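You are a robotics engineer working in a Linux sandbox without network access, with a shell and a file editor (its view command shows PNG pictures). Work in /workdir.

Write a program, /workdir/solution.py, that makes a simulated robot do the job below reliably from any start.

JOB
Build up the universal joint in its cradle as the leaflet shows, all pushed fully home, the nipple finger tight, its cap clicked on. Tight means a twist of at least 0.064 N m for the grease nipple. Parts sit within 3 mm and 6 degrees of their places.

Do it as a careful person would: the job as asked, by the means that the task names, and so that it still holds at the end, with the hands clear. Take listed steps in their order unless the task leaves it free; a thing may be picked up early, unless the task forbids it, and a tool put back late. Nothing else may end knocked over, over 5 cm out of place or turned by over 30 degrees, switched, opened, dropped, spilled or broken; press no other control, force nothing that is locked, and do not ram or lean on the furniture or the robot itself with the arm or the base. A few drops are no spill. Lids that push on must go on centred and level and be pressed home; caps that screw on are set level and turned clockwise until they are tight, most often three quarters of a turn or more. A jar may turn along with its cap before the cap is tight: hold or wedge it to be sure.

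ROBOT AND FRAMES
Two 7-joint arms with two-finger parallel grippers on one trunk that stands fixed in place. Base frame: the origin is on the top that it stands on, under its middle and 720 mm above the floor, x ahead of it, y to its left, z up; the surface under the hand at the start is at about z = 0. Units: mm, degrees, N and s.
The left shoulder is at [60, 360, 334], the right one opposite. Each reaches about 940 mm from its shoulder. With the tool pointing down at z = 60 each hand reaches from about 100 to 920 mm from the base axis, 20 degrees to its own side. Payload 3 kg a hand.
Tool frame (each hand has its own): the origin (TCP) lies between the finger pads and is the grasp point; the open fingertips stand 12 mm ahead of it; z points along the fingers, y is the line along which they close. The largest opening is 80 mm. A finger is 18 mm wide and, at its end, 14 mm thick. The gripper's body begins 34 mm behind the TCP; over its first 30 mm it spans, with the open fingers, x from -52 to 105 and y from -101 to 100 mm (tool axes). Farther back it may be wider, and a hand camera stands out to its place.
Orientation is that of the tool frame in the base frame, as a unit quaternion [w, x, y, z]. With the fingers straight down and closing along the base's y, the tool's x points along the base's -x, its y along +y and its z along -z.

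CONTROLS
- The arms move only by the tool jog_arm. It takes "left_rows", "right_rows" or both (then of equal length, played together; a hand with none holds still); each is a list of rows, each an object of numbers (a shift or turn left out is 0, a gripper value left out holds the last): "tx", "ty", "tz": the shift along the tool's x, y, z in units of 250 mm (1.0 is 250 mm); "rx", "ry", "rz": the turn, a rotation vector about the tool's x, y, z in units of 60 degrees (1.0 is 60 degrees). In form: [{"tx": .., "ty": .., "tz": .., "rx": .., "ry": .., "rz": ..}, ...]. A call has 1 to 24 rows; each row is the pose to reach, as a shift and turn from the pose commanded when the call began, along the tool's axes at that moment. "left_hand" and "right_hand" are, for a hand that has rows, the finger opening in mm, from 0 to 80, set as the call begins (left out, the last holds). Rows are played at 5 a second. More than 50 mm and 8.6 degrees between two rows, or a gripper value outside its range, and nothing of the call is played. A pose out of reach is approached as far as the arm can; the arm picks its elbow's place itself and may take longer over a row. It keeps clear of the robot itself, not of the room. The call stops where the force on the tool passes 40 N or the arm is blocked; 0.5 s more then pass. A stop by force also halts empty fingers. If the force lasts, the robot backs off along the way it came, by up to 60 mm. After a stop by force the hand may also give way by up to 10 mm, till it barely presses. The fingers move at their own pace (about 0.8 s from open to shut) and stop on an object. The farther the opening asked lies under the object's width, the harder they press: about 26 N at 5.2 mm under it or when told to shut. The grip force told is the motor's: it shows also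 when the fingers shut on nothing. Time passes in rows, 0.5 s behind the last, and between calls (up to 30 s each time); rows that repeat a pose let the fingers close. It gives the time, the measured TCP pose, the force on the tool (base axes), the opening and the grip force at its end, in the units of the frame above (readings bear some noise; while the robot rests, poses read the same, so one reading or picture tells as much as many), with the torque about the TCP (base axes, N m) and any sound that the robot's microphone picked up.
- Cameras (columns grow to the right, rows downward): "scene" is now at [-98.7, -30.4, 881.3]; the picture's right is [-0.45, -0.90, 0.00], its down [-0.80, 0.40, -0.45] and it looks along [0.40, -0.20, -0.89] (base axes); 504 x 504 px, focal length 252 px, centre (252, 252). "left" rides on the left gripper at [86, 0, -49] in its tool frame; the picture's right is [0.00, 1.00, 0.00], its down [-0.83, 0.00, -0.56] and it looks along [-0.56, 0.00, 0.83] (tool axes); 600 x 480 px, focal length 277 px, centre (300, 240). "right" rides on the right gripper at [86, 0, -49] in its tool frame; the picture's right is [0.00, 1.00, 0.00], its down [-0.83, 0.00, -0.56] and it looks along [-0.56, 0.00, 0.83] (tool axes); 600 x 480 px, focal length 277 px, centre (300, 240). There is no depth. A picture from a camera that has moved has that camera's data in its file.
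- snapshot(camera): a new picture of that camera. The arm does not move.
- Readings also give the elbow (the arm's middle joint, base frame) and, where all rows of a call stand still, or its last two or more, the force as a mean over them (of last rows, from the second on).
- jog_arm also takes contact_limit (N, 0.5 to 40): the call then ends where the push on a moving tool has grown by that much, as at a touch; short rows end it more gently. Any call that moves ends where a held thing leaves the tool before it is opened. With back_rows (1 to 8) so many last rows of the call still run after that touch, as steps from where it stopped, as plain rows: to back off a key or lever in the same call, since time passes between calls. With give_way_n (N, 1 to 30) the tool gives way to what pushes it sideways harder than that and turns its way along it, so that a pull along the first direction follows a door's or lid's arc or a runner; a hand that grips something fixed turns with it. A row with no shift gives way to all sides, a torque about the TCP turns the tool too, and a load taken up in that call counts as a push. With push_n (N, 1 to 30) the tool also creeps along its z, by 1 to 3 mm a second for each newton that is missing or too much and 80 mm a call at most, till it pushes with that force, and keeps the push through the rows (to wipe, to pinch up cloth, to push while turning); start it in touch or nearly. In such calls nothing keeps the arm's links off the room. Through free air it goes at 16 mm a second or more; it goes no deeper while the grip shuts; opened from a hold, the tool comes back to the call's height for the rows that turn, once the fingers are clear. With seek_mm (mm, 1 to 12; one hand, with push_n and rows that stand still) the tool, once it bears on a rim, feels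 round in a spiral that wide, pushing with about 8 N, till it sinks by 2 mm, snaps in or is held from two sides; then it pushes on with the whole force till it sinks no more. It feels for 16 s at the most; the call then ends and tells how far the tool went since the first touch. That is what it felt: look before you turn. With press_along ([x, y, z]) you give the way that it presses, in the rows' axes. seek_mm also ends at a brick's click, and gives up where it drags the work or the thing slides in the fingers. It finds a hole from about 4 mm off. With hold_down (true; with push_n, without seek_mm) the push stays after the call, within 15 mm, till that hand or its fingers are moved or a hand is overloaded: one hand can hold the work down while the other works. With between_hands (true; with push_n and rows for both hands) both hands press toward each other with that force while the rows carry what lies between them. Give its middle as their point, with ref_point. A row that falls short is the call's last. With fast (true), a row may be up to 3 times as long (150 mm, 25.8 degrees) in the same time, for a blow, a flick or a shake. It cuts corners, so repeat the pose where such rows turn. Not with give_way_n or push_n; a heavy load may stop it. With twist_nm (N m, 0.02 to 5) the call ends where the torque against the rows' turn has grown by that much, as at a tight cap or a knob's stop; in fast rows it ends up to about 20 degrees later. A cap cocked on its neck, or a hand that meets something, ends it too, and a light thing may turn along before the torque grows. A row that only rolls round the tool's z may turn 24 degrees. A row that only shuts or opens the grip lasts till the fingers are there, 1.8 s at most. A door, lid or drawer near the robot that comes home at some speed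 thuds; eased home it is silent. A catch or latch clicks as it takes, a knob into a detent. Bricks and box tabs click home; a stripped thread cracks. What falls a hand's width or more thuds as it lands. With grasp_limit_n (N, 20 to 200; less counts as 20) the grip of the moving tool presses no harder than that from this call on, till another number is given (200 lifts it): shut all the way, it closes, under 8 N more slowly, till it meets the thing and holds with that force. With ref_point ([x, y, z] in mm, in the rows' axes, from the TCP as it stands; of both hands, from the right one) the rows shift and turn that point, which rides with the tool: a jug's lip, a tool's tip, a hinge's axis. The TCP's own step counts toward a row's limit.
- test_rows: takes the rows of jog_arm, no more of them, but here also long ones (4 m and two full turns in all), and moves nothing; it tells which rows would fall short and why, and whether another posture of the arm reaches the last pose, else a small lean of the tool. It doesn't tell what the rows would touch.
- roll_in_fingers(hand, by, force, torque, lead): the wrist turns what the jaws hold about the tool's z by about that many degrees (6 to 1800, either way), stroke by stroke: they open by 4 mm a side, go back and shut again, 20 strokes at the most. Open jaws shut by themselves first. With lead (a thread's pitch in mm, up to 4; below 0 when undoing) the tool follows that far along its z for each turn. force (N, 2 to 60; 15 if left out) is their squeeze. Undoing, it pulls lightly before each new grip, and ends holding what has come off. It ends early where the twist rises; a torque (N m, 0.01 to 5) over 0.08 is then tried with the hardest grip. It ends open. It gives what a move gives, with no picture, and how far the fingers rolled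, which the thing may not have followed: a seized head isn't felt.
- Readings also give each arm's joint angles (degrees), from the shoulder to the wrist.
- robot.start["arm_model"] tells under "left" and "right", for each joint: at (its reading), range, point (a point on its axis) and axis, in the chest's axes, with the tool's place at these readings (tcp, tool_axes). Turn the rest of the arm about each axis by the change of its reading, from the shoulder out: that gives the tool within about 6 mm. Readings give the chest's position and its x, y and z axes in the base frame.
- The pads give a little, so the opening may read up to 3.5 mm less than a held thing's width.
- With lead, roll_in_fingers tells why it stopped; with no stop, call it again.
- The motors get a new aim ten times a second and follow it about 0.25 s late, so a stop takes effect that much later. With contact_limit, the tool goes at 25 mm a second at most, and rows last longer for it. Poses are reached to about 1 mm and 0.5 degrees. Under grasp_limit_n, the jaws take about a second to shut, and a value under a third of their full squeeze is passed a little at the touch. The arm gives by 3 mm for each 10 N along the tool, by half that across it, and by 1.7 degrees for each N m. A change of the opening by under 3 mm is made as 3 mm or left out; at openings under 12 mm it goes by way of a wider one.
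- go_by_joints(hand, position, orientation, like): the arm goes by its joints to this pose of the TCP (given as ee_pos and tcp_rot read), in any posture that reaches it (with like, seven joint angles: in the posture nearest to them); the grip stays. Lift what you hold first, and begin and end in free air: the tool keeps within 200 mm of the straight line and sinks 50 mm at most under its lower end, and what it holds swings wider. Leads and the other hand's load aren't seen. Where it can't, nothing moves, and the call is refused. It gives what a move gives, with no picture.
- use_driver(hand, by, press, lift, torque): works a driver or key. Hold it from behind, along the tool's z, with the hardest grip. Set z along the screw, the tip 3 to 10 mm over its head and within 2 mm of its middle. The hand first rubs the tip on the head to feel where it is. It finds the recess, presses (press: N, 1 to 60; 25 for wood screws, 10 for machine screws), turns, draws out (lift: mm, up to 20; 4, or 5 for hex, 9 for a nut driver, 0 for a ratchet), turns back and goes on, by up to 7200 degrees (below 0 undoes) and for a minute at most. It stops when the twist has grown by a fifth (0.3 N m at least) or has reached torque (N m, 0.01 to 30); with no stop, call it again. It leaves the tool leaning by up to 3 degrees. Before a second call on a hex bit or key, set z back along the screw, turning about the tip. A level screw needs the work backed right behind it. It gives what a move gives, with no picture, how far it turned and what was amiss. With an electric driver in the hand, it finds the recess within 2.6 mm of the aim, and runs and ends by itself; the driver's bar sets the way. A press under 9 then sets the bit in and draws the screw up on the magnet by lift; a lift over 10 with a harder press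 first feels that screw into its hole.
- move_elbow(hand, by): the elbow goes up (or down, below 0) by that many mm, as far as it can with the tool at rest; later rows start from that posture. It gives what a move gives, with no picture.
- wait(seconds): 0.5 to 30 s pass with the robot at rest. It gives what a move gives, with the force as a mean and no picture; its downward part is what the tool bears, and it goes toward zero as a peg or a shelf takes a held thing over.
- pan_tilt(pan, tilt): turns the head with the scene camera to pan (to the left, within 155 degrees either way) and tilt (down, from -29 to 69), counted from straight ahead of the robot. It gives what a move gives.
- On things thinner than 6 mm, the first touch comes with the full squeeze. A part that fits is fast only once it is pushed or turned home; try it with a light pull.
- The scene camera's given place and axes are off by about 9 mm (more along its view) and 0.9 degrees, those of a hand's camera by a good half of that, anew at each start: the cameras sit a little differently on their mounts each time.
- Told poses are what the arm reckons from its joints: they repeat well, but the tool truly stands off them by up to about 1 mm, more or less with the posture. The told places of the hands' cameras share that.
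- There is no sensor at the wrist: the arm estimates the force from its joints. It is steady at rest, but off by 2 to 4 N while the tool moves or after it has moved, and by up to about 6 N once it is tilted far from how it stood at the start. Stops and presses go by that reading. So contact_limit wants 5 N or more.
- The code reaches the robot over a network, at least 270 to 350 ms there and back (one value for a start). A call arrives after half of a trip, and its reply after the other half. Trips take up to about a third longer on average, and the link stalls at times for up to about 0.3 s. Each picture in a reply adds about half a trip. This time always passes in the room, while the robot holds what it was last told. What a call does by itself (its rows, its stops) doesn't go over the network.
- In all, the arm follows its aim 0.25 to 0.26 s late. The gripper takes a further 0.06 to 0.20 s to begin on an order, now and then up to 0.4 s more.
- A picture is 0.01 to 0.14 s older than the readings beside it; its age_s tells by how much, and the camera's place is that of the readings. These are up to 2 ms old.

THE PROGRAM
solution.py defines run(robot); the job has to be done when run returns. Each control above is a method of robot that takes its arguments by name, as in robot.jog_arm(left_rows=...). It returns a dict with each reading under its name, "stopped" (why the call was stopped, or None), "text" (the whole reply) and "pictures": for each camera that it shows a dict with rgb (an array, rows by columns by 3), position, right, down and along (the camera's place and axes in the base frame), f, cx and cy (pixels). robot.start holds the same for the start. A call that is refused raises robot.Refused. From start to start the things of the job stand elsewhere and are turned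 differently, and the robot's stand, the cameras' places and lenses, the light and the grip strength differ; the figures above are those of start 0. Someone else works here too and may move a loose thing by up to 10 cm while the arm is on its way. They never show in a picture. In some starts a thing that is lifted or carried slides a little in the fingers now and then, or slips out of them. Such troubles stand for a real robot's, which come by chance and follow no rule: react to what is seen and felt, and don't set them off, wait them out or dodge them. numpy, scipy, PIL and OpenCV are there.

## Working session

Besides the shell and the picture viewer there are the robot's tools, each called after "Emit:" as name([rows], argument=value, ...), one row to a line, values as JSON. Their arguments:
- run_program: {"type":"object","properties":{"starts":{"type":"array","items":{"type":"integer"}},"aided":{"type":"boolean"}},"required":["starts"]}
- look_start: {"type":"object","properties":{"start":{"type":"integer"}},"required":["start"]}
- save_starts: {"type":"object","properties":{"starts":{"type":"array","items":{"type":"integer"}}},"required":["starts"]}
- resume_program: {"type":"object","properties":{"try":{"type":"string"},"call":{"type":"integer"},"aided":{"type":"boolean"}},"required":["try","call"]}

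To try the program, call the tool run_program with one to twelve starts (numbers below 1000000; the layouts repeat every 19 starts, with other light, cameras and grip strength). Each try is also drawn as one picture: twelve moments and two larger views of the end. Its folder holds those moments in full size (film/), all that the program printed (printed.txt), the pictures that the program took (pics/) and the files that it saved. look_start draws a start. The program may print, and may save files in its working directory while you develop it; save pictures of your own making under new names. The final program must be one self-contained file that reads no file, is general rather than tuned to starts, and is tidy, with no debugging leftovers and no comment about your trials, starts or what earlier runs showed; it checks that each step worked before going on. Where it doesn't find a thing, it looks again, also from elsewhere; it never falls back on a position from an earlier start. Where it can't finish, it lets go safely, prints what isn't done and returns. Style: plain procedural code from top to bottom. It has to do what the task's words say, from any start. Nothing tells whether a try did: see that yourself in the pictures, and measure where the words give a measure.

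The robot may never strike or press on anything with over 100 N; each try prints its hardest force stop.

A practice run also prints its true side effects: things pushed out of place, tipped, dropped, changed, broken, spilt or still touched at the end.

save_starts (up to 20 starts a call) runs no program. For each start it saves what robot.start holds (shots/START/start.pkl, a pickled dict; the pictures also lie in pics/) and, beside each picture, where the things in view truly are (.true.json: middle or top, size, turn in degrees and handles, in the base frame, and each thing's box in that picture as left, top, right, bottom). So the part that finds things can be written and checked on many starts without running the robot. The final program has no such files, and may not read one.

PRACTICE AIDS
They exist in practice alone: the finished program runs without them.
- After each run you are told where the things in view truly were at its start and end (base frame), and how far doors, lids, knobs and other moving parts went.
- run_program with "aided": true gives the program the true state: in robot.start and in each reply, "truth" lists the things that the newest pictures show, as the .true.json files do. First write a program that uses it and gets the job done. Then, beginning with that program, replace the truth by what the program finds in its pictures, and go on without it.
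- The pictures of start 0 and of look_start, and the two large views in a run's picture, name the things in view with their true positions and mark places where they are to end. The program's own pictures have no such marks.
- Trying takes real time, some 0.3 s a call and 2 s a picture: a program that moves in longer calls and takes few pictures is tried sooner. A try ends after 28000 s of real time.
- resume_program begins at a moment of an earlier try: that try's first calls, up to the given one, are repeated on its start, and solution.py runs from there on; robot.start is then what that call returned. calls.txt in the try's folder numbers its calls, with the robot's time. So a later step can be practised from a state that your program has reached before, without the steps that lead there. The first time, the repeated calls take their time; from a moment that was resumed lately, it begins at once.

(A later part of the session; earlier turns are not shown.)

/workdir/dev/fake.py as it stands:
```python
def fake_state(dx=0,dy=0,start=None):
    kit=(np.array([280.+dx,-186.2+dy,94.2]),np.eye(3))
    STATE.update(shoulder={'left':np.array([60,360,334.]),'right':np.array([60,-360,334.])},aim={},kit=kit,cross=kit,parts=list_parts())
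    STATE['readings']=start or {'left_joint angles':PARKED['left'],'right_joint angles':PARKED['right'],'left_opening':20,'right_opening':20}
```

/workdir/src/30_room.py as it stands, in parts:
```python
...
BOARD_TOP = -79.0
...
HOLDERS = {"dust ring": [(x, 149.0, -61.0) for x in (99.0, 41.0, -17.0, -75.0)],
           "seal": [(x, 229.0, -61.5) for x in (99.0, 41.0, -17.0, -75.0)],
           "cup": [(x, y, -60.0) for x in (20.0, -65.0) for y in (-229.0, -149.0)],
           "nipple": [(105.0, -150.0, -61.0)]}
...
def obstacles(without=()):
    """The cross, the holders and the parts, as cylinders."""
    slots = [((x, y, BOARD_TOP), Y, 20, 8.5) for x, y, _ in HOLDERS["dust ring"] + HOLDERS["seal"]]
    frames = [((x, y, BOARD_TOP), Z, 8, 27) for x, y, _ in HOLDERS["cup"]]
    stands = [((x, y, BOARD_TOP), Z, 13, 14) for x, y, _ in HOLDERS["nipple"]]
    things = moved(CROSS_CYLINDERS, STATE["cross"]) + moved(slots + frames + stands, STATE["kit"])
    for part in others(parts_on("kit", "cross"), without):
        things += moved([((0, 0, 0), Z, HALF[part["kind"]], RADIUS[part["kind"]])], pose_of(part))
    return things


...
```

```bash
cd /workdir; cat src/90_run.py src/dev_helpers.py src/65_measuring.py
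```

```text
def take_stock(start):
    STATE.update(readings=start, aim={}, heard="", tried=[], parts=list_parts())
    STATE["mount"] = {"scene": (np.zeros(3), np.eye(3)), "left": NOMINAL_MOUNT, "right": NOMINAL_MOUNT}
    STATE["shoulder"], STATE["told offset"] = {}, {}
    for hand in HANDS:
        STATE["shoulder"][hand] = np.add(start["chest position"], start["arm_model"][hand]["point"][0])
        told_tool = compose(told_camera(start["pictures"][hand]), inverse(NOMINAL_MOUNT))
        STATE["told offset"][hand] = told_tool[0] - reading(hand, "ee_pos")


def build_joint(robot):
    """Does the steps of the leaflet in their order. Gives what could not be done, or None."""
    overviews = find_kit(robot)
    if not overviews:
        return "the kit was not found, so nothing is fitted"
    spots = [spot for view in overviews for spot in spot_cap(view)]
    if spots:
        note_pose(STATE["parts"][-1], "kit", max(spots, key=lambda spot: spot[0])[1])
    due = []
    for kind in HOME:
        parts = [part for part in STATE["parts"] if part["kind"] == kind]
        for part, axis in zip(parts, share_out(parts) if len(parts) > 1 else [Z]):
            part["seat"] = axis
        due += parts
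        due = dev_filter(due)  # DEV
        failed = finish(robot, due)
        if failed:
            return f"a {failed['kind']} could not be fitted, and the steps after it are left undone"
    return None


def run(robot):
    robot = Counted(robot)  # DEV
    take_stock(robot.start)
    undone = build_joint(robot)
    for hand in HANDS:
        park(robot, hand)
    print(f"Not finished: {undone}." if undone else "The universal joint is built up.")
    print('END', STATE["readings"]["t"], 'calls', CALLS[0])  # DEV
import pickle, time  # DEV
STD=('stopped','text','t','chest position','chest axes','head pan, tilt','truth','pictures','taken','stops so far')  # DEV
VERBOSE=[1]  # DEV
def debug(tag,hand,r,aim=None,joints=None):  # DEV
    ex={k:v for k,v in r.items() if k not in STD and not k.startswith('left_') and not k.startswith('right_') and 'joints allow' not in k and not k.startswith('stopped in')}  # DEV
    e='' if aim is None else (tool_pose(hand)[0]-aim[0]).round(1).tolist()+[round(float(length(turn_vector(tool_pose(hand)[1]@aim[1].T))),1)]  # DEV
    if VERBOSE[0] or ex or r['stopped']:  # DEV
        print('  ',tag,hand[0],r['t'],r[hand+'_ee_pos'],'e',e,'F',r[hand+'_wrist_force'],'op',r[hand+'_opening'],r[hand+'_grip_force'],'J',[round(v) for v in r[hand+'_joint angles']],'' if joints is None else int(abs(np.array(r[hand+'_joint angles'])-joints).max()),ex or '',(r['stopped'] or '')[:70])  # DEV
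def snap(robot,h,name):  # DEV
    r=robot.snapshot(camera=h)  # DEV
    pickle.dump((r['pictures'][h],{k:v for k,v in STATE['readings'].items() if k!='pictures'},r.get('truth')),open(name+'.pkl','wb'))  # DEV
    return r  # DEV
def near(r,p,d=30):  # DEV
    return [(t['name'],t['centre'],t['yaw'],t['tilt']) for t in r.get('truth') or [] if np.linalg.norm(np.array(t['centre'])-p)<d]  # DEV
KEPT=[0]  # DEV
def keep(view):  # DEV
    KEPT[0]+=1; view['n']=KEPT[0]  # DEV
    v={k:x for k,x in view.items()}; v['image']=np.clip(view['image']+.5,0,255).astype(np.uint8)  # DEV
    st={k:x for k,x in STATE.items() if k!='readings'}; st['readings']={k:x for k,x in STATE['readings'].items() if k not in ('pictures','truth')}  # DEV
    pickle.dump((v,st),open(f'v{KEPT[0]:03d}.pkl','wb'))  # DEV
def shown(view,tubes,cover=()):  # DEV
    P=outline(view,tubes,cover)[0]  # DEV
    if 'n' in view and len(P):  # DEV
        with open('marks.pkl','ab') as f: pickle.dump((view['n'],project(view,P)),f)  # DEV
CALLS=[0]  # DEV
class Counted:  # DEV
    def __init__(s,r): s.r=r; s.start=r.start; s.Refused=r.Refused  # DEV
    def __getattr__(s,n):  # DEV
        def f(**k):  # DEV
            CALLS[0]+=1; return getattr(s.r,n)(**k)  # DEV
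        return f  # DEV
def dev_filter(due): return due  # DEV

# ---------------------------------------------------------------- measuring close up

def measure_cross(view):
    """Corrects the pose of the cross, and of the kit with it. Tells whether the cross was seen."""
    tubes, cover, before = cross_model(), cross_cover(), STATE["cross"]
    level = np.r_[before[0][:2], STATE["level"]], about(Z, turn_vector(before[1])[2])
    pose = search_pose(view, tubes, [level], grid((5, 5, 0), 1), cover)
    pose = fit_pose([view], tubes, pose, np.array([3, 3, 0.4, 0.1, 0.1, 2]), cover)
    share = support(view, moved(tubes, pose), cover)
    print(f'   cross v{view.get("n")}', pose[0].round(2), turn_vector(pose[1]).round(2), round(share, 2))  # DEV
    shown(view, moved(tubes, pose), cover)  # DEV
    if share > 0.4:
        STATE["kit"], STATE["cross"] = shifted(STATE["kit"], pose[0] - before[0]), pose
    return share > 0.4


def measure_resting(view, part):
    """Corrects the pose of a part that waits to be picked up. Tells whether it was seen."""
    tubes, before = PART_TUBES[part["kind"]], pose_of(part)
    cover = tubes_of(others(parts_on("kit"), [part])) + holder_tubes()
    pose = search_pose(view, tubes, [before], grid((10, 10, 0), 0.8), cover, reluctance=0.01)
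    model = moved(tubes, (np.zeros(3), pose[1]))
    centre, axes = fit_pose([view], model, (pose[0], np.eye(3)), np.array([2, 2, 0.3, 1, 1, 2]), cover, (2.5, 1.5))
    pose = centre, axes @ pose[1]
    share = support(view, moved(tubes, pose), cover)
    print(f'   resting v{view.get("n")}', part["kind"], pose[0].round(2), (pose[0] - before[0]).round(2), pose[1][:, 2].round(2), round(share, 2))  # DEV
    shown(view, moved(tubes, pose), cover)  # DEV
    if share > 0.4:
        note_pose(part, "kit", pose)
    return share > 0.4


def holder_tubes():
    stands = [(np.array(centre) - Z * 12, Z, 7, 14, 0) for centre in HOLDERS["nipple"]]
    return moved(stands, STATE["kit"])


def measure_held(view, part, cover=()):
    """Corrects the pose of a part in the fingers. Tells whether it was seen."""
    centre, axes = part["pose"]
    # A ring is seen edge-on, and only the ends of that view tell where it hangs.
    edge_on = part["kind"] in RINGS
    model = moved(PART_TUBES[part["kind"]][:1 if edge_on else None], (np.zeros(3), axes))
    expected = compose(view["tool"], (centre, np.eye(3)))
    tilts = (0,) if edge_on else (0, -5, 5, -10, 10, -15, 15, -20, 20)
    tilted = [(expected[0], expected[1] @ about(Y, tilt)) for tilt in tilts]
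    pose = search_pose(view, model, tilted, grid((8, 0, 8), 0.7) @ view["tool"][1].T, cover, reluctance=0.02)
    slid = length(pose[0] - expected[0]) > 2.5 or length(turn_vector(pose[1] @ expected[1].T)) > 6
    spread = np.array([1.5, 0.2, 1.5 if slid else 0.5, 0.5, 3 if slid else 1, 0.5])
    pose = fit_pose([view], model, pose, spread, cover, (2.5, 1.5), pose if slid else expected)
    share = support(view, moved(model, pose), cover)
    print(f'   held v{view.get("n")}', part["kind"], compose(inverse(expected), pose)[0].round(2), turn_vector(expected[1].T @ pose[1]).round(1), 'SLID' if slid else '', round(share, 2))  # DEV
    shown(view, moved(model, pose), cover)  # DEV
    if share > 0.35:
        part["pose"] = compose(inverse(view["tool"]), (pose[0], pose[1] @ axes))
    return share > 0.35


def seat(axis, distance):
    """The pose of a part that sits this far out along an axis of the cross."""
    return compose(STATE["cross"], (axis * distance, upright(axis)))


def distance_out(pose, axis):
    return place(inverse(STATE["cross"]), pose[0]) @ axis


def measure_seated(view, part, low, high):
    """Corrects how far out on its seat a part sits, between these bounds. Tells whether it was seen there."""
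    tubes, axis = PART_TUBES[part["kind"]], part["seat"]
    cover = moved(CROSS_TUBES + CROSS_BODY, STATE["cross"]) + tubes_of(others(parts_on("cross"), [part]))
    middle = seat(axis, (low + high) / 2)
    pose = search_pose(view, tubes, [middle], grid((0, 0, (high - low) / 2), 0.5) @ middle[1].T, cover)
    pose = fit_pose([view], tubes, pose, np.array([0.2, 0.2, 2, 1, 1, 0.1]), cover, (2.5, 1.5))
    share = support(view, moved(tubes, pose), cover)
    print(f'   seated v{view.get("n")}', part["kind"], axis, round(distance_out(pose, axis), 2), 'tilt', round(angle_between(pose[1][:, 2], middle[1][:, 2]), 1), round(share, 2))  # DEV
    shown(view, moved(tubes, pose), cover)  # DEV
    if share > 0.35:
        note_pose(part, "cross", seat(axis, distance_out(pose, axis)))
    return share > 0.35
```

```bash
cd /workdir; cat src/50_vision.py src/55_models.py
```

```text
# ---------------------------------------------------------------- seeing
# Things are modelled as tubes (centre, axis, half length, outer radius, inner radius), a tube of no length
# being a rim. They are found by laying the rims and the sides of the tubes on the edges in a picture.

NOMINAL_MOUNT = (np.array([86.0, 0.0, -49.3]), about(Y, -34.2) @ about(Z, 90))

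# Edges of a finger in the tool frame, y counted from the face of its pad.
FINGER_EDGES = np.array([[(8.6, 9.5, -4), (8.6, 9.5, 9)], [(8.6, 2, 10), (8.6, 12, 10)],
                         [(8.6, 1.5, -5), (8.6, 8, -5)], [(-8.6, 1.5, -5), (-8.6, 7, -5)]])
FINGER_HULLS = ([(x, y, z) for x in (-9, 9) for y in (0, 14.5) for z in (-5, 10.5)],
                [(x, y, z) for x in (-10.5, 10.5) for y, z in ((9, -5), (15, -5), (28, -20), (8, -34), (28, -34))])


def told_camera(picture):
    axes = np.array([picture["right"], picture["down"], picture["along"]], float).T
    return np.array(picture["position"], float), Rotation.from_matrix(axes).as_matrix()


def view_of(camera, picture):
    view = {"camera": camera, "tool": told_camera(picture), "focal": picture["f"],
            "middle": np.array([picture["cx"], picture["cy"]]) - 0.5,
            "image": cv2.GaussianBlur(np.asarray(picture["rgb"], np.float32), (0, 0), 0.6)}
    if camera in HANDS:
        view["tool"] = shifted(compose(view["tool"], inverse(NOMINAL_MOUNT)), -STATE["told offset"][camera])
        view["opening"] = float(reading(camera, "opening"))
    return view


def take_view(robot, camera):
    view = view_of(camera, robot.snapshot(camera=camera)["pictures"][camera])
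    keep(view)  # DEV
    return view


def camera_of(view):
    return compose(view["tool"], STATE["mount"][view["camera"]])


def project(view, points):
    local = place(inverse(camera_of(view)), points)
    return local[..., :2] / np.maximum(local[..., 2:], 1.0) * view["focal"] + view["middle"]


def sample(image, pixels):
    """Values of an image at an array of pixels; black outside it."""
    flat = np.clip(pixels.reshape(-1, 2), -9, 9999).astype(np.float32)
    grid = np.resize(flat, (len(flat) // 1000 + 1, 1000, 2))
    values = cv2.remap(image, grid, None, cv2.INTER_LINEAR).reshape(-1, image.shape[2])
    return values[:len(flat)].reshape(pixels.shape[:-1] + image.shape[2:])


def in_sight(view, pixels):
    """Which pixels lie in the picture and clear of the fingers."""
    if "clear" not in view:
        clear = np.zeros(view["image"].shape[:2], np.uint8)
        clear[3:-3, 3:-3] = 1
        for side, hull in itertools.product((-1, 1), FINGER_HULLS):
            corners = place(view["tool"], (np.array(hull) + Y * view["opening"] / 2) * [1, side, 1])
            cv2.fillConvexPoly(clear, cv2.convexHull(project(view, corners).round().astype(np.int32)), 0)
        view["clear"] = cv2.erode(clear, np.ones((3, 3), np.uint8)).astype(np.float32)[..., None]
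    return sample(view["clear"], pixels)[..., 0] > 0.9


def hidden(points, eye, tubes):
    """Which points cannot be seen from the eye for these tubes."""
    centre, axis, half, outer, inner = (np.array(column, float) for column in zip(*tubes))
    start, ray = points[:, None] - centre, (eye - points)[:, None]
    along, rate = (start * axis).sum(-1), (ray * axis).sum(-1) + 1e-9
    ends = (np.multiply.outer([-1, 1], np.maximum(half - 0.1, 0))[:, None] - along) / rate
    first, last = np.maximum(ends.min(axis=0), 0), np.minimum(ends.max(axis=0), 1)
    start, ray = start - along[..., None] * axis, ray - rate[..., None] * axis
    nearest = np.clip(-(start * ray).sum(-1) / ((ray * ray).sum(-1) + 1e-9), first, last)
    radii = [length(start + ray * t[..., None]) for t in (nearest, first, last)]
    return ((first < last) & (radii[0] < outer - 0.1) & (np.maximum(radii[1], radii[2]) > inner + 0.1)).any(axis=1)


def outline(view, tubes, cover=()):
    """Points and directions of what can be seen of the rims and of the sides of the tubes."""
    eye = camera_of(view)[0]
    points, tangents = [np.zeros((0, 3))], [np.zeros((0, 3))]
    for centre, axis, half, radius, _ in tubes:
        sideways = eye - centre - axis * ((eye - centre) @ axis) + 1e-6
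        near, side = unit(sideways), unit(np.cross(axis, sideways))
        spacing = max(length(eye - centre) / 90, 0.8)
        if half == 0:
            angles = np.linspace(0, 2 * np.pi, 2 * int(np.pi * radius / spacing) + 8, endpoint=False)
            radial = np.outer(np.cos(angles), near) + np.outer(np.sin(angles), side)
            points.append(centre + radius * radial)
            tangents.append(np.cross(axis, radial))
        elif length(sideways) > radius:
            cosine = radius / length(sideways)
            run = np.outer(np.linspace(0.8 - half, half - 0.8, int(2 * half / spacing) + 2), axis)
            for sine in (-np.sqrt(1 - cosine ** 2), np.sqrt(1 - cosine ** 2)):
                points.append(centre + run + radius * (cosine * near + sine * side))
                tangents.append(np.tile(axis, (len(run), 1)))
    points, tangents = np.vstack(points), np.vstack(tangents)
    seen = in_sight(view, project(view, points)) & ~hidden(points, eye, list(tubes) + list(cover))
    return points[seen], tangents[seen]


def normals_of(view, points, tangents):
    return unit(project(view, points + 0.1 * tangents) - project(view, points))[..., ::-1] * [1, -1]


def find_edges(view, points, tangents, reach):
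    """For each point, the best edge across its line within reach: its pixel, its normal and a weight."""
    pixels, normals = project(view, points), normals_of(view, points, tangents)
    across = np.arange(-reach - 1, reach + 1.01, 0.5)
    comb = pixels[:, None] + across[:, None] * normals[:, None]
    profile = sum(sample(view["image"], comb + k * normals[:, None, ::-1] * [1, -1]) for k in (-1.5, 0, 1.5)) / 3
    slope = length(profile[:, 2:] - profile[:, :-2])
    before, at, after = slope[:, :-2], slope[:, 1:-1], slope[:, 2:]
    score = np.where((at > before) & (at >= after), np.sqrt(at) * np.exp(-(across[2:-2] / reach) ** 2), 0)
    best = np.arange(len(points)), score.argmax(axis=1)
    offset = across[2:-2][best[1]] + 0.25 * (before - after)[best] / np.minimum((before - 2 * at + after)[best], -1e-6)
    weight = np.where(score[best] > 0, np.clip(at[best] / 15, 0, 1), 0)
    return pixels + np.clip(offset, -reach, reach)[:, None] * normals, normals, weight


def misfit(view, points, edges):
    return ((project(view, points) - edges[0]) * edges[1]).sum(axis=1) * edges[2]


def support(view, tubes, cover=()):
    """The share of the visible outline that lies on edges; 0 if hardly any of it is visible."""
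    points, tangents = outline(view, tubes, cover)
    if len(points) < 8:
        return 0.0
    pixels, _, weight = find_edges(view, points, tangents, 2.5)
    return float(np.mean((length(pixels - project(view, points)) < 1.2) * np.clip(weight * 2.5 - 0.5, 0, 1)))


def edge_scores(view, points, tangents, blur):
    """For many sets of points, how strongly edges run through them in the directions of the tangents."""
    if blur not in view:
        gx, gy = (cv2.Sobel(view["image"], cv2.CV_32F, *order) / 8 for order in ((1, 0), (0, 1)))
        xx, yy, xy = (gx * gx).sum(-1), (gy * gy).sum(-1), (gx * gy).sum(-1)
        field = np.dstack([xx - yy, 2 * xy]) / (xx + yy + 30)[..., None]
        view[blur] = cv2.GaussianBlur(field, (0, 0), blur)
    normals = normals_of(view, points, tangents)
    doubled = np.stack([normals[..., 0] ** 2 - normals[..., 1] ** 2, 2 * normals[..., 0] * normals[..., 1]], axis=-1)
    return (sample(view[blur], project(view, points)) * doubled).sum(axis=-1).mean(axis=-1)


def grid(spans, step):
    """All offsets within these spans."""
    return np.array(list(itertools.product(*(np.arange(-(span // step), span // step + 1) * step for span in spans))))


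def search_pose(view, tubes, poses, shifts, cover=(), blur=1.0, reluctance=0.0):
    """Tries each pose of a model at all shifts; gives the one whose outline lies best on the picture."""
    best, best_score = poses[0], -1.0
    for pose in poses:
        points, tangents = outline(view, moved(tubes, pose), cover)
        if len(points) >= 8:
            thin = len(points) // 200 + 1
            scores = edge_scores(view, points[::thin] + shifts[:, None], tangents[::thin], blur)
            scores -= reluctance * (length(shifts) + length(turn_vector(pose[1] @ poses[0][1].T)) / 4)
            if scores.max() > best_score:
                best, best_score = shifted(pose, shifts[scores.argmax()]), scores.max()
    return best


def nudged(pose, change):
    return compose(pose, (change[:3], turn(change[3:])))


def fit_pose(views, tubes, pose, spread, cover=(), reaches=(4, 2.5, 1.5), prior=None):
    """Refines the pose of a model. Spread tells how far it may shift and turn from the prior, in its own axes."""
    prior = prior or pose
    shift, axes = compose(inverse(prior), pose)
    change = np.r_[shift, turn_vector(axes)]
    for reach in reaches:
        pose = nudged(prior, change)
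        found = []
        for view in views:
            points, tangents = outline(view, moved(tubes, pose), cover)
            if len(points):
                found.append((view, place(inverse(pose), points), find_edges(view, points, tangents, reach)))

        def residuals(trial):
            errors = np.concatenate([[0]] + [misfit(view, place(nudged(prior, trial), local), edges)
                                             for view, local, edges in found])
            return np.r_[softened(errors, reach / 4), trial / spread]

        change = least_squares(residuals, change, max_nfev=6).x
    return nudged(prior, change)


def softened(errors, scale):
    """Residuals in which far edges count for little."""
    return np.sign(errors) * scale * np.sqrt(np.log1p((errors / scale) ** 2))


def finger_outline(view):
    ends = FINGER_EDGES + Y * view["opening"] / 2
    points = np.vstack([np.linspace(a, b, 10) * [1, side, 1] for side in (-1, 1) for a, b in ends])
    tangents = np.vstack([np.tile(unit(b - a), (10, 1)) for side in (-1, 1) for a, b in ends])
    return place(view["tool"], points), tangents @ view["tool"][1].T


# ---------------------------------------------------------------- what things look like

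def rims(*pairs):
    return [(Z * z, Z, 0, radius, 0) for z, radius in pairs]


def tube(low, high, outer, inner=0):
    return [(Z * (low + high) / 2, Z, (high - low) / 2, outer, inner)]


def ring(half, outer, inner):
    return tube(-half, half, outer, inner) + rims(*itertools.product((-half, half), (outer, inner)))


JOURNAL_TUBES = tube(9.5, 30.5, 15) + tube(30.5, 61.5, 11) + rims((30.5, 15), (30.5, 11), (61.5, 11), (64, 9.2))
CROSS_TUBES = (rims((CROSS_TOP, 18), (CROSS_TOP, 6.6))
               + [piece for axis in JOURNALS for piece in moved(JOURNAL_TUBES, (np.zeros(3), upright(axis)))])
CROSS_BODY = (tube(-15, 15, 19) + tube(-12, 12, 21) + tube(-7, 7, 23.5) + [(*pin, 0) for pin in PINS]
              + [(axis * 62.7, axis, 1.3, 9.2, 0) for axis in JOURNALS])
CRADLE_TUBES = rims((BOARD_TOP + 6, 42))
PART_TUBES = {"dust ring": ring(2.5, 18, 11.3),
              "seal": ring(3, 17.5, 11.3),
              "cup": tube(-12.7, 12.7, 19) + rims((-13.5, 18.2), (-13.5, 14.3), (-12.7, 19), (9, 19), (13.5, 18.2)),
              "nipple": (tube(-12.5, -5, 5.8) + tube(-5, 2.5, 7.3) + tube(3, 12.5, 2.4)
                         + rims((-13, 5.8), (3, 7.15), (3, 4.2), (9.9, 3.4), (13, 2.4))),
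              "cap": tube(-7, 4.8, 7) + tube(4.8, 7, 5.6) + rims((-7, 7.1), (4.8, 7.1), (7, 5.6))}

# Weights of red, green and blue that bring out a colour.
TINTS = {"red": (1.0, -1.5, 0.0), "blue": (-1.0, 0.0, 1.0), "yellow": (0.0, 1.0, -1.0)}


def tint(view, colour, points):
    """How much of a colour the picture shows at these points."""
    if colour not in view:
        view[colour] = (view["image"] @ np.float32(TINTS[colour]) / (view["image"].sum(axis=-1) + 30))[..., None]
    return sample(view[colour], project(view, points))[..., 0]


def circle(radius, count):
    return about(Z, np.arange(count) * 360 / count) @ (X * radius)


def tubes_of(parts):
    return [piece for part in parts for piece in moved(PART_TUBES[part["kind"]], pose_of(part))]


def cross_model():
    """The cross and the parts that are home on it, in its own frame."""
    fitted = [part for part in parts_on("cross") if part["home"]]
    return CROSS_TUBES + moved(tubes_of(fitted), inverse(STATE["cross"]))


def cross_cover():
    """What else may hide the edges of the cross."""
    loose = [part for part in parts_on("cross", *HANDS) if not part["home"]]
    return moved(CROSS_BODY, STATE["cross"]) + tubes_of(loose)
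```

```bash
cd /workdir; cat src/60_finding.py; cat dev/mock.py dev/t_cups.py; nproc; ls runs; cat dev/show.py
```

```text
# ---------------------------------------------------------------- finding the kit

def spot_kit(view):
    """A rough pose of the kit, from the blue foot of its cradle and its row of red seals; None if they do not show."""
    spots = grid((500, 800, 0), 6) + [550, 0, BOARD_THICKNESS - BOARD_TOP]
    foot = spots[:, None] + Z * (BOARD_TOP + 6)
    blue = tint(view, "blue", foot + circle(28, 8)).mean(axis=1) - tint(view, "blue", foot + circle(58, 8)).mean(axis=1)
    best = np.argsort(-blue)[:300]
    turns = about(Z, np.arange(0, 360, 1.5))
    seals = np.array(HOLDERS["seal"]) + Z * 7
    row = np.vstack([seals, (seals[1:] + seals[:-1]) / 2])
    red = tint(view, "red", spots[best, None, None] + row @ turns.transpose(0, 2, 1))
    stripes = np.sort(red[..., :4])[..., 1:].mean(axis=-1) - red[..., 4:].mean(axis=-1)
    score = stripes + np.minimum(blue[best, None], 0.12) * 2
    spot, yaw = np.unravel_index(score.argmax(), score.shape)
    print('spot_kit', spots[best[spot]], yaw * 1.5, blue[best[spot]], stripes[spot, yaw])  # DEV
    if blue[best[spot]] > 0.05 and stripes[spot, yaw] > 0.12:
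        return spots[best[spot]], turns[yaw]
    return None


def look_from_above(robot, hands, targets, openings=itertools.repeat(None)):
    """Pictures of (point, distance) targets, all taken with the tool turned the same, handy way."""
    options = []
    for hand, yaw, pitch, lean in itertools.product(hands, range(0, 360, 30), (10, 34, 52), (-25, 0, 25)):
        axes = about(Z, yaw) @ DOWN @ about(X, lean) @ about(Y, pitch)
        eye, sight = compose((np.zeros(3), axes), STATE["mount"][hand])
        stroke = [(point - sight @ [0, -0.08 * distance, distance] - eye, axes) for point, distance in targets]
        bonus = angle_between(axes[:, 2], -Z) / 150 - angle_between(sight[:, 2], -Z) / 120
        options += [(merit + bonus, *rest) for merit, *rest in ranked(hand, [stroke[:1] + stroke], [80])]
    hand, stroke = begin_best(robot, options)
    views = []
    for pose, opening in zip(stroke[1:] if hand else [], openings):
        if pose is not stroke[0] or opening is not None:
            move(robot, hand, (pose, 25), (pose, 25), (pose, 25), opening=opening)
        views.append(take_view(robot, hand))
    return views


def fit_mount(views, cross_views, reaches):
    """Corrects where a camera sits on its hand, from its pictures of the fingers and of the cross."""
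    hand, cross = views[0]["camera"], STATE["cross"]
    shift, axes = compose(inverse(NOMINAL_MOUNT), STATE["mount"][hand])
    change = np.r_[shift, turn_vector(axes), np.zeros(6)]
    spread = np.array([6, 6, 6, 0.4, 0.4, 0.4, 9, 9, 5, 0.1, 0.1, 5])

    def adopt(trial):
        STATE["mount"][hand], STATE["cross"] = nudged(NOMINAL_MOUNT, trial[:6]), nudged(cross, trial[6:])

    for reach in reaches:
        fingers = [(view, finger_outline(view)[0], find_edges(view, *finger_outline(view), reach)) for view in views]
        crosses = []
        for view in cross_views:
            view.pop("clear", None)
            points, tangents = outline(view, moved(CROSS_TUBES, STATE["cross"]), cross_cover())
            crosses.append((view, place(inverse(STATE["cross"]), points), find_edges(view, points, tangents, reach)))

        def residuals(trial):
            adopt(trial)
            errors = [misfit(view, points, edges) for view, points, edges in fingers]
            errors += [misfit(view, place(STATE["cross"], local), edges) for view, local, edges in crosses]
            return np.r_[softened(np.concatenate(errors), reach / 4), trial / spread]

        change = least_squares(residuals, change, max_nfev=8).x
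        adopt(change)
    print('   mount', hand, change.round(2))  # DEV


def search_cross(view, span):
    """Looks for the cross up to this far from where it was thought to be."""
    turned = [spun(STATE["cross"], yaw) for yaw in sorted(range(-span // 4, span // 4 + 1, 3), key=abs)]
    STATE["cross"] = search_pose(view, cross_model() + CRADLE_TUBES, turned, grid((span, span, 0), 3), blur=2.0)


def calibrate(robot, hand):
    """Measures the camera's place on the hand, and the pose of the cross. Gives an overview, or None if it fails."""
    centre, own_side = STATE["cross"][0], -Y @ MIRROR[hand]
    targets = [(centre + own_side * 70, 350), (centre, 250), (centre + X * 45, 200), (centre - own_side * 35, 185)]
    views = look_from_above(robot, [hand], targets, (80, 55, 20, 70))
    if not views:
        return None
    STATE["mount"][hand] = NOMINAL_MOUNT
    shifts, scores = grid((15, 15, 15), 1.5), 0
    for view in views:
        points, tangents = finger_outline(view)
        scores = scores + edge_scores(view, points - (shifts @ view["tool"][1].T)[:, None], tangents, 1.5)
    STATE["mount"][hand] = shifted(NOMINAL_MOUNT, shifts[scores.argmax()])
    fit_mount(views, [], (5, 3))
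    search_cross(views[1], 60)
    fit_mount(views, views, (6, 4, 2.5, 1.5))
    STATE["kit"], STATE["level"] = STATE["cross"], STATE["cross"][0][2]
    supports = [support(view, moved(CROSS_TUBES, STATE["cross"]), cross_cover()) for view in views]
    print('   calibrated', hand, STATE["cross"][0].round(2), turn_vector(STATE["cross"][1]).round(2), np.round(supports, 2))  # DEV
    return views[0] if min(supports) > 0.4 else None


def find_kit(robot):
    """Finds the kit with the head's camera and measures it with those of both hands. Gives their overviews."""
    for pan in (None, 0, -35, 35, -15):
        if pan is None:
            view = view_of("scene", robot.start["pictures"]["scene"])
        else:
            STATE["readings"] = robot.pan_tilt(pan=pan, tilt=60)
            view = take_view(robot, "scene")
        STATE["kit"] = STATE["cross"] = spot_kit(view)
        if STATE["kit"] is not None:
            overviews = list(itertools.takewhile(bool, (calibrate(robot, hand) for hand in HANDS[::-1])))
            if len(overviews) == len(HANDS):
                return overviews
    return []


def spot_cap(view):
    """Small yellow spots on and round the board that no known part explains, as (score, pose), the best first."""
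    spots = place(STATE["kit"], grid((300, 400, 0), 2.5) + [20, 0, BOARD_TOP + HALF["cap"]])
    spots = spots[off_board(spots) < 130]
    spots[off_board(spots) > 0, 2] -= BOARD_THICKNESS
    eye, axes = camera_of(view)
    inside, outside = (tint(view, "yellow", spots[:, None] + circle(radius, 8) @ axes.T) for radius in (3.5, 14))
    scores = (np.sort(inside)[:, 2] - np.sort(outside)[:, -2]) * in_sight(view, project(view, spots))
    known = [(centre, axis, half + 4, radius + 4, 0) for centre, axis, half, radius in obstacles()]
    found = []
    for k in np.argsort(-scores)[:400]:
        if scores[k] > 0.03 and all(length(spots[k] - pose[0]) > 20 for _, pose in found):
            found.append((scores[k], (spots[k], np.eye(3))))
    print('   spot_cap', [(round(float(score), 3), pose[0].round().tolist(), bool(hidden(pose[0][None], eye, known)[0])) for score, pose in found[:6]])  # DEV
    return [(score, pose) for score, pose in found if not hidden(pose[0][None], eye, known)[0]]
# mock.py dx dy [capx capy] : runs the planning with a kinematic stand-in and no pictures
import sys,pickle,glob,time,os
for f in sorted(glob.glob('/workdir/src/[0-8]*.py'))+['/workdir/src/dev_helpers.py','/workdir/src/90_run.py']: exec(compile(open(f).read(),f,'exec'))
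np.set_printoptions(precision=2,suppress=True,linewidth=200)
A=[float(a) for a in sys.argv[1:] if a!='v']; VERBOSE[0]='v' in sys.argv
KIT=(np.array([280.+A[0],-186.2+A[1],94.2]),np.eye(3)); CAP=np.array(A[2:4] or [67,-38.])
class Mock:
    class Refused(Exception): pass
    def __init__(s):
        s.start=pickle.load(open('/workdir/shots/0/start.pkl','rb')); s.t=0; s.cpu=time.process_time(); s.think=0; s.hold=0
        s.q={h:np.array(s.start[h+'_joint angles']) for h in HANDS}; s.op={h:80. for h in HANDS}; s.cmd={}
    def reply(s,dt,**k):
        c=time.process_time()-s.cpu; s.think+=c; s.t+=dt+c
        if parts_on(*HANDS): s.hold+=dt+c
        r={'t':round(s.t,1),'stopped':None,'text':'',**k}
        for h in HANDS:
            p,R=s.cmd.get(h) or tool_at(h,s.q[h]); x,y,z,w=Rotation.from_matrix(R).as_quat()
            r.update({h+'_ee_pos':p.round(1).tolist(),h+'_tcp_rot':[w,x,y,z],h+'_opening':s.op[h],h+'_grip_force':0,h+'_wrist_force':[0,0,0],h+'_joint angles':s.q[h].tolist()})
        s.cpu=time.process_time(); return r
    def go_by_joints(s,hand,position,orientation,like):
        d=abs(np.array(like)-s.q[hand]).max(); s.q[hand]=np.array(like); s.cmd[hand]=None; return s.reply(1.2+d/45)
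    def test_rows(s,**k): s.t+=.35; return {'text':'ok'}
    def jog_arm(s,**k):
        t0=time.process_time()
        h='left' if 'left_rows' in k else 'right'; rows=k[h+'_rows']; assert 1<=len(rows)<=24
        base=s.cmd.get(h) or tool_at(h,s.q[h]); last=base; dt=.9
        for r in rows:
            p=compose(base,(np.array([r['tx'],r['ty'],r['tz']])*250,turn(np.array([r['rx'],r['ry'],r['rz']])*60)))
            d=length(p[0]-last[0]); assert d<=50 and length(turn_vector(p[1]@last[1].T))<=8.6; last=p
            dt+=max(.2,d/25 if 'contact_limit' in k else 0)
        Q=postures(h,last)
        if len(Q): s.q[h]=Q[length(Q-s.q[h]).argmin()]
        else: print('OUT OF REACH',last[0])
        s.cmd[h]=last; o=k.get(h+'_hand'); extra={}
        if o is not None:
            near=[p for p in parts_on('kit') if length(pose_of(p)[0]-last[0])<30]
            s.op[h]=max(o,WIDTH[near[0]['kind']]-.7) if near else o
        if k.get('contact_limit')==16: extra['heard']='snap'
        s.cpu+=time.process_time()-t0
        return s.reply(dt,**extra)
    def roll_in_fingers(s,hand,**k):
        s.cmd[hand]=shifted(s.cmd[hand],-Z*2.5); return s.reply(90,stopped='torque asked')
R=Mock()
def take_view(robot,camera): R.t+=.5; PICS[0]+=1; return {'camera':camera}
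PICS=[0]
def find_kit(robot):
    STATE['kit']=STATE['cross']=KIT; STATE['level']=94.2
    for hand in HANDS[::-1]:
        centre, own_side = STATE["cross"][0], -Y @ MIRROR[hand]
        targets = [(centre + own_side * 70, 350), (centre, 250), (centre + X * 45, 200), (centre - own_side * 35, 185)]
        assert look_from_above(robot, [hand], targets, (80, 55, 20, 70))
    return [1]
def spot_cap(v):
    p=KIT[0]+np.r_[CAP,BOARD_TOP+7]; p[2]-=15*(off_board(p)>0); return [(1,(p,np.eye(3)))]
def measure_cross(v): return True
def measure_resting(v,p): return True
def measure_held(v,p,c=()): return True
def measure_seated(v,p,lo,hi):
    note_pose(p,'cross',seat(p['seat'],max(distance_out(pose_of(p),p['seat']),HOME[p['kind']]))); return True
run(R); print('think',R.think,'hold',R.hold,'pics',PICS[0])
exec(open('/workdir/dev/dv.py').read())
def best(L): return np.array([max([o[0] for o in l],default=-1) for l in L]).reshape(2,-1)
np.set_printoptions(precision=1,linewidth=250,formatter={'float':lambda v:'  . ' if v==-1 else '%4.1f'%v})
for d in [tuple(map(float,a.split(','))) for a in sys.argv[1:]]:
    fake_state(*d); print(d)
    for k,p in enumerate(STATE['parts'][:8]): p['seat']=JOURNALS[k%4]; note_pose(p,'cross',seat(p['seat'],HOME[p['kind']]))
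    cups=STATE['parts'][8:12]
    for k,c in enumerate(cups):
        b=best(ways_to_pick(c,cups[:k+1])); print('pick',c['pose'][0][:2],b[0],b[1])
    for ax in JOURNALS:
        b=best(ways_to_place(cups[0],ax)); print('put ',ax[:2]*1.0001,'    ',b[0],b[1])
    print('with the other cups on')
    for k,c in enumerate(cups): note_pose(c,'cross',seat(JOURNALS[k],55.5))
    for k,ax in enumerate(JOURNALS):
        b=best(ways_to_place(cups[k],ax)); print('put ',ax[:2]*1.0001,'    ',b[0],b[1])
2
002_start0
003_start0
004_start0
005_start0
006_start0
007_start0
008_start4
009_start4
010_start0
011_start0
012_start0
013_start0
014_start0
015_start0
017_start3
# show.py run cols size n1 n2 ... [full] [gam=] : views of a run with what was fitted
import sys,pickle,numpy as np,cv2,glob
run=glob.glob('/workdir/runs/%03d_*'%int(sys.argv[1]))[0]; cols=int(sys.argv[2]); size=int(sys.argv[3])
marks={}
try:
    with open(run+'/marks.pkl','rb') as f:
        while True:
            n,u=pickle.load(f); marks.setdefault(n,[]).append(u)
except (EOFError,FileNotFoundError): pass
full=False; gam=.75; ims=[]; bare=False; last=False
for a in sys.argv[4:]:
    if a=='full': full=True; continue
    if a=='zoom': full=False; continue
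    if a=='bare': bare=True; continue
    if a=='last': last=True; continue
    if a.startswith('gam='): gam=float(a[4:]); continue
    for n in (range(int(a.split('-')[0]),int(a.split('-')[1])+1) if '-' in a else [int(a)]):
        v,_=pickle.load(open(f'{run}/v{n:03d}.pkl','rb')); im=(255*(v['image'][:,:,::-1]/255.)**gam).astype(np.uint8)
        U=marks.get(n,[]); box=np.array([0,0,im.shape[1],im.shape[0]],float)
        if U and not full:
            A=np.vstack(U[-1:] if last else U); c=(A.min(0)+A.max(0))/2; r=max((A.max(0)-A.min(0)).max()/2*1.15,30); box=np.r_[c-r,c+r]
        sc=size/(box[2]-box[0]); M=np.array([[sc,0,-box[0]*sc],[0,sc,-box[1]*sc]])
        im=cv2.warpAffine(im,M,(size,round((box[3]-box[1])*sc)),flags=cv2.INTER_CUBIC if sc>.8 else cv2.INTER_AREA)
        for u,col in zip([] if bare else U,((0,255,0),(255,0,255),(255,255,0),(0,128,255))*3):
            for x,y in (u-box[:2])*sc: cv2.circle(im,(int(x*8),int(y*8)),6,col,-1,cv2.LINE_AA,3)
        cv2.putText(im,str(n),(3,14),0,.5,(0,255,255),1); ims.append(im)
H=max(i.shape[0] for i in ims);W=max(i.shape[1] for i in ims); M=np.zeros(((len(ims)+cols-1)//cols*H,cols*W,3),np.uint8)
for k,i in enumerate(ims): M[k//cols*H:k//cols*H+i.shape[0],k%cols*W:k%cols*W+i.shape[1]]=i
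cv2.imwrite('/workdir/m1.png',M)
```

```bash
cd /workdir; cat dev/dv.py; python3 - <<'EOF'
import re
p='/workdir/src/30_room.py'; s=open(p).read()
s=s.replace('''    frames = [((x, y, BOARD_TOP), Z, 8, 27) for x, y, _ in HOLDERS["cup"]]
''','''    frames = [wall for x, y, _ in HOLDERS["cup"] for side in (-1, 1)
              for wall in (((x, y + side * 18.5, BOARD_TOP + 5), X, 19.5, 2.5),
                           ((x + side * 17, y, BOARD_TOP + 6), Y, 20.5, 3))]
''')
open(p,'w').write(s)
EOF
python3 -m cProfile -s tottime dev/t_cups.py 0,-100 2>&1 | head -50
```

```text
import sys,pickle,glob,time,os
for f in sorted(glob.glob('/workdir/src/[0-8]*.py'))+['/workdir/src/dev_helpers.py','/workdir/dev/fake.py']: exec(compile(open(f).read(),f,'exec'))
np.set_printoptions(precision=2,suppress=True,linewidth=200)
def old_view(f,h):
    p,r,t=pickle.load(open(f,'rb')); STATE['readings']=r; v=view_of(h,p); v['name']=f; return v
def start_offsets(s):
    st=pickle.load(open(f'/workdir/shots/{s}/start.pkl','rb')); STATE['readings']=st
    STATE['told offset']={h:compose(told_camera(st['pictures'][h]),inverse(NOMINAL_MOUNT))[0]-reading(h,'ee_pos') for h in HANDS}
    STATE['mount']={h:NOMINAL_MOUNT for h in HANDS};STATE['mount']['scene']=(np.zeros(3),np.eye(3)); return st
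def load(f,state=True):
    v,st=pickle.load(open(f,'rb')); v['image']=v['image'].astype(np.float32); v['name']=f
    if state: STATE.clear(); STATE.update(st)
    return v
def draw(v,*sets,sc=3,box=None,size=None,gam=.7,text=None):
    im=(255*(np.clip(v['image'],0,255)[:,:,::-1]/255.)**gam).astype(np.uint8)
    U=[project(v,P) for P in sets if len(P)]
    if box is None and size and U:
        c=(U[0].min(0)+U[0].max(0))/2; r=max((U[0].max(0)-U[0].min(0)).max()/2*1.25,25); box=[c[0]-r,c[1]-r,c[0]+r,c[1]+r]
    if box is None: box=[0,0,600,480]
    if size: sc=size/(box[2]-box[0])
    M=np.array([[sc,0,-box[0]*sc],[0,sc,-box[1]*sc]]); im=cv2.warpAffine(im,M,(round((box[2]-box[0])*sc),round((box[3]-box[1])*sc)),flags=cv2.INTER_CUBIC)
    for u,c in zip(U,((0,255,0),(255,0,255),(255,255,0))):
        for x,y in (u-box[:2])*sc: cv2.circle(im,(int(x*8),int(y*8)),7,c,-1,cv2.LINE_AA,3)
    cv2.putText(im,text or os.path.basename(v.get('name',''))[:-4],(3,12),0,.45,(0,255,255),1)
    return im
def sheet(ims,cols,name='/workdir/m1.png'):
    H=max(i.shape[0] for i in ims);W=max(i.shape[1] for i in ims); M=np.zeros(((len(ims)+cols-1)//cols*H,cols*W,3),np.uint8)
    for k,i in enumerate(ims): M[k//cols*H:k//cols*H+i.shape[0],k%cols*W:k%cols*W+i.shape[1]]=i
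    cv2.imwrite(name,M)
(0.0, -100.0)
pick [20.0 -229.0] [  .    .    .    .    .    .    .    .    .    .    .    .    .    .    .    .    .    . ] [  .   0.7  0.7  0.7  0.5  0.5  0.2  0.2   .    .    .    .   0.1   .  -0.7   .    .    . ]
pick [20.0 -149.0] [  .    .    .    .    .    .    .    .    .    .    .    .    .    .    .    .    .    . ] [  .    .    .   0.5   .    .    .    .    .    .    .    .    .    .    .    .    .    . ]
pick [-65.0 -229.0] [  .    .    .    .    .    .    .    .    .    .    .    .    .    .    .    .    .    . ] [  .   0.4 -0.1 -0.0   .    .    .    .    .    .  -0.0 -0.0   .    .    .    .    .    . ]
pick [-65.0 -149.0] [-1 -1 -1 -1 -1 -1 -1 -1 -1 -1 -1 -1 -1 -1 -1 -1 -1 -1] [-1 -1 -1 -1 -1 -1 -1 -1 -1 -1 -1 -1 -1 -1 -1 -1 -1 -1]
put  [-1.0 -0.0]      [  .  -0.5   .  -0.0   .   0.3 -0.3  0.5  0.1  0.7  0.4  0.8  0.6   .   0.3   .    .    . ] [  .    .    .    .    .    .    .    .    .    .  -0.6 -0.5   .    .    .    .    .    . ]
put  [-0.0 -1.0]      [  .    .    .    .    .    .    .    .   0.7  0.8  0.7  0.8  0.7   .   0.3   .    .    . ] [ 0.3  0.3  0.6  0.6  0.6  0.6  0.6  0.6  0.6  0.6  0.4  0.3  0.2   .  -0.7   .    .    . ]
put  [ 0.0  1.0]      [ 0.6  0.6  0.7  0.7  0.8  0.8  0.9  0.8  1.0  0.9  0.9  0.9  0.8   .   0.5   .    .    . ] [ 0.5  0.7  0.6  0.7  0.6  0.7  0.6  0.7  0.7  0.7  0.4  0.4  0.1   .  -0.4   .    .    . ]
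put  [ 1.0  0.0]      [ 0.6  0.6  0.7  0.7  0.8  0.8  0.9  0.9  1.0  1.0  0.9  0.9  0.8   .   0.3   .    .    . ] [ 0.7  0.7  0.7  0.7  0.7  0.7  0.7  0.7  0.5  0.5  0.1  0.1  0.1   .  -0.5   .    .    . ]
with the other cups on
put  [-1.0 -0.0]      [  .  -0.5   .  -0.0   .   0.3 -0.3  0.5  0.1  0.7  0.2  0.8  0.4   .   0.2   .    .    . ] [  .    .    .    .    .    .    .    .    .    .  -0.7 -0.6   .    .    .    .    .    . ]
put  [-0.0 -1.0]      [  .    .    .    .    .    .    .    .   0.7  0.8  0.7  0.8  0.6   .   0.3   .    .    . ] [ 0.3  0.3  0.6  0.6  0.6  0.6  0.6  0.6  0.6  0.6  0.2  0.2   .    .    .    .    .    . ]
put  [ 0.0  1.0]      [ 0.6  0.6  0.7  0.7  0.8  0.8  0.9  0.8  1.0  0.9  0.9  0.9  0.8   .   0.5   .    .    . ] [ 0.5  0.7  0.6  0.7  0.6  0.7  0.6  0.7  0.7  0.7  0.3  0.3 -0.2   .  -0.4   .    .    . ]
put  [ 1.0  0.0]      [ 0.6  0.6  0.7  0.7  0.8  0.8  0.9  0.9  1.0  1.0  0.9  0.9  0.8   .   0.2   .    .    . ] [ 0.7  0.7  0.7  0.7  0.7  0.7  0.7  0.7  0.5  0.5  0.1  0.1  0.1   .  -0.6   .    .    . ]
         4808508 function calls (4791844 primitive calls) in 29.115 seconds

   Ordered by: internal time

   ncalls  tottime  percall  cumtime  percall filename:lineno(function)
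     8230    5.145    0.001    5.921    0.001 20_arm.py:95(ball_gap)
     8979    3.950    0.000    4.828    0.001 20_arm.py:101(cylinder_gap)
    26239    2.188    0.000    2.752    0.000 20_arm.py:88(balls_of)
   140418    2.108    0.000    2.108    0.000 {method 'reduce' of 'numpy.ufunc' objects}
     4574    2.057    0.000    5.920    0.001 20_arm.py:53(postures)
   119089    1.819    0.000    1.863    0.000 10_geometry.py:28(turn)
     8230    1.082    0.000    2.320    0.000 20_arm.py:32(link_frames)
   338846    0.968    0.000    0.968    0.000 {built-in method numpy.array}
    18296    0.804    0.000    1.093    0.000 _index_tricks_impl.py:344(__getitem__)
     1458    0.698    0.000   21.459    0.015 40_motion.py:179(ways_to_play)
    52190    0.573    0.000    1.340    0.000 _linalg.py:2623(norm)
   119089    0.516    0.000    0.516    0.000 {method 'outer' of 'numpy.ufunc' objects}
      966    0.445    0.000    0.445    0.000 {method 'read' of '_io.BufferedReader' objects}
    88/85    0.392    0.004    0.414    0.005 {built-in method _imp.create_dynamic}
    40372    0.273    0.000    0.273    0.000 _methods.py:98(_clip)
     4115    0.247    0.000   11.980    0.003 20_arm.py:111(robot_gap)
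     8689    0.195    0.000    0.381    0.000 20_arm.py:82(joint_room)
    13722    0.186    0.000    0.186    0.000 {built-in method numpy._core._multiarray_umath.c_einsum}
     8184    0.182    0.000    0.614    0.000 numeric.py:1556(cross)
   119089    0.172    0.000    2.551    0.000 10_geometry.py:37(about)
    49104    0.147    0.000    0.229    0.000 numeric.py:1420(normalize_axis_tuple)
   193930    0.144    0.000    0.144    0.000 {method 'transpose' of 'numpy.ndarray' objects}
     4115    0.141    0.000   13.777    0.003 40_motion.py:168(ease)
    25408    0.129    0.000    0.160    0.000 10_geometry.py:64(place)
    24288    0.117    0.000    0.117    0.000 10_geometry.py:52(compose)
    40372    0.114    0.000    0.538    0.000 fromnumeric.py:2241(clip)
     4864    0.114    0.000    0.493    0.000 30_room.py:82(off_board)
   368957    0.112    0.000    0.112    0.000 {built-in method builtins.isinstance}
     8230    0.102    0.000    0.208    0.000 _shape_base_impl.py:1211(tile)
    24552    0.102    0.000    0.387    0.000 numeric.py:1482(moveaxis)
      488    0.101    0.000    0.101    0.000 {built-in method marshal.loads}
```

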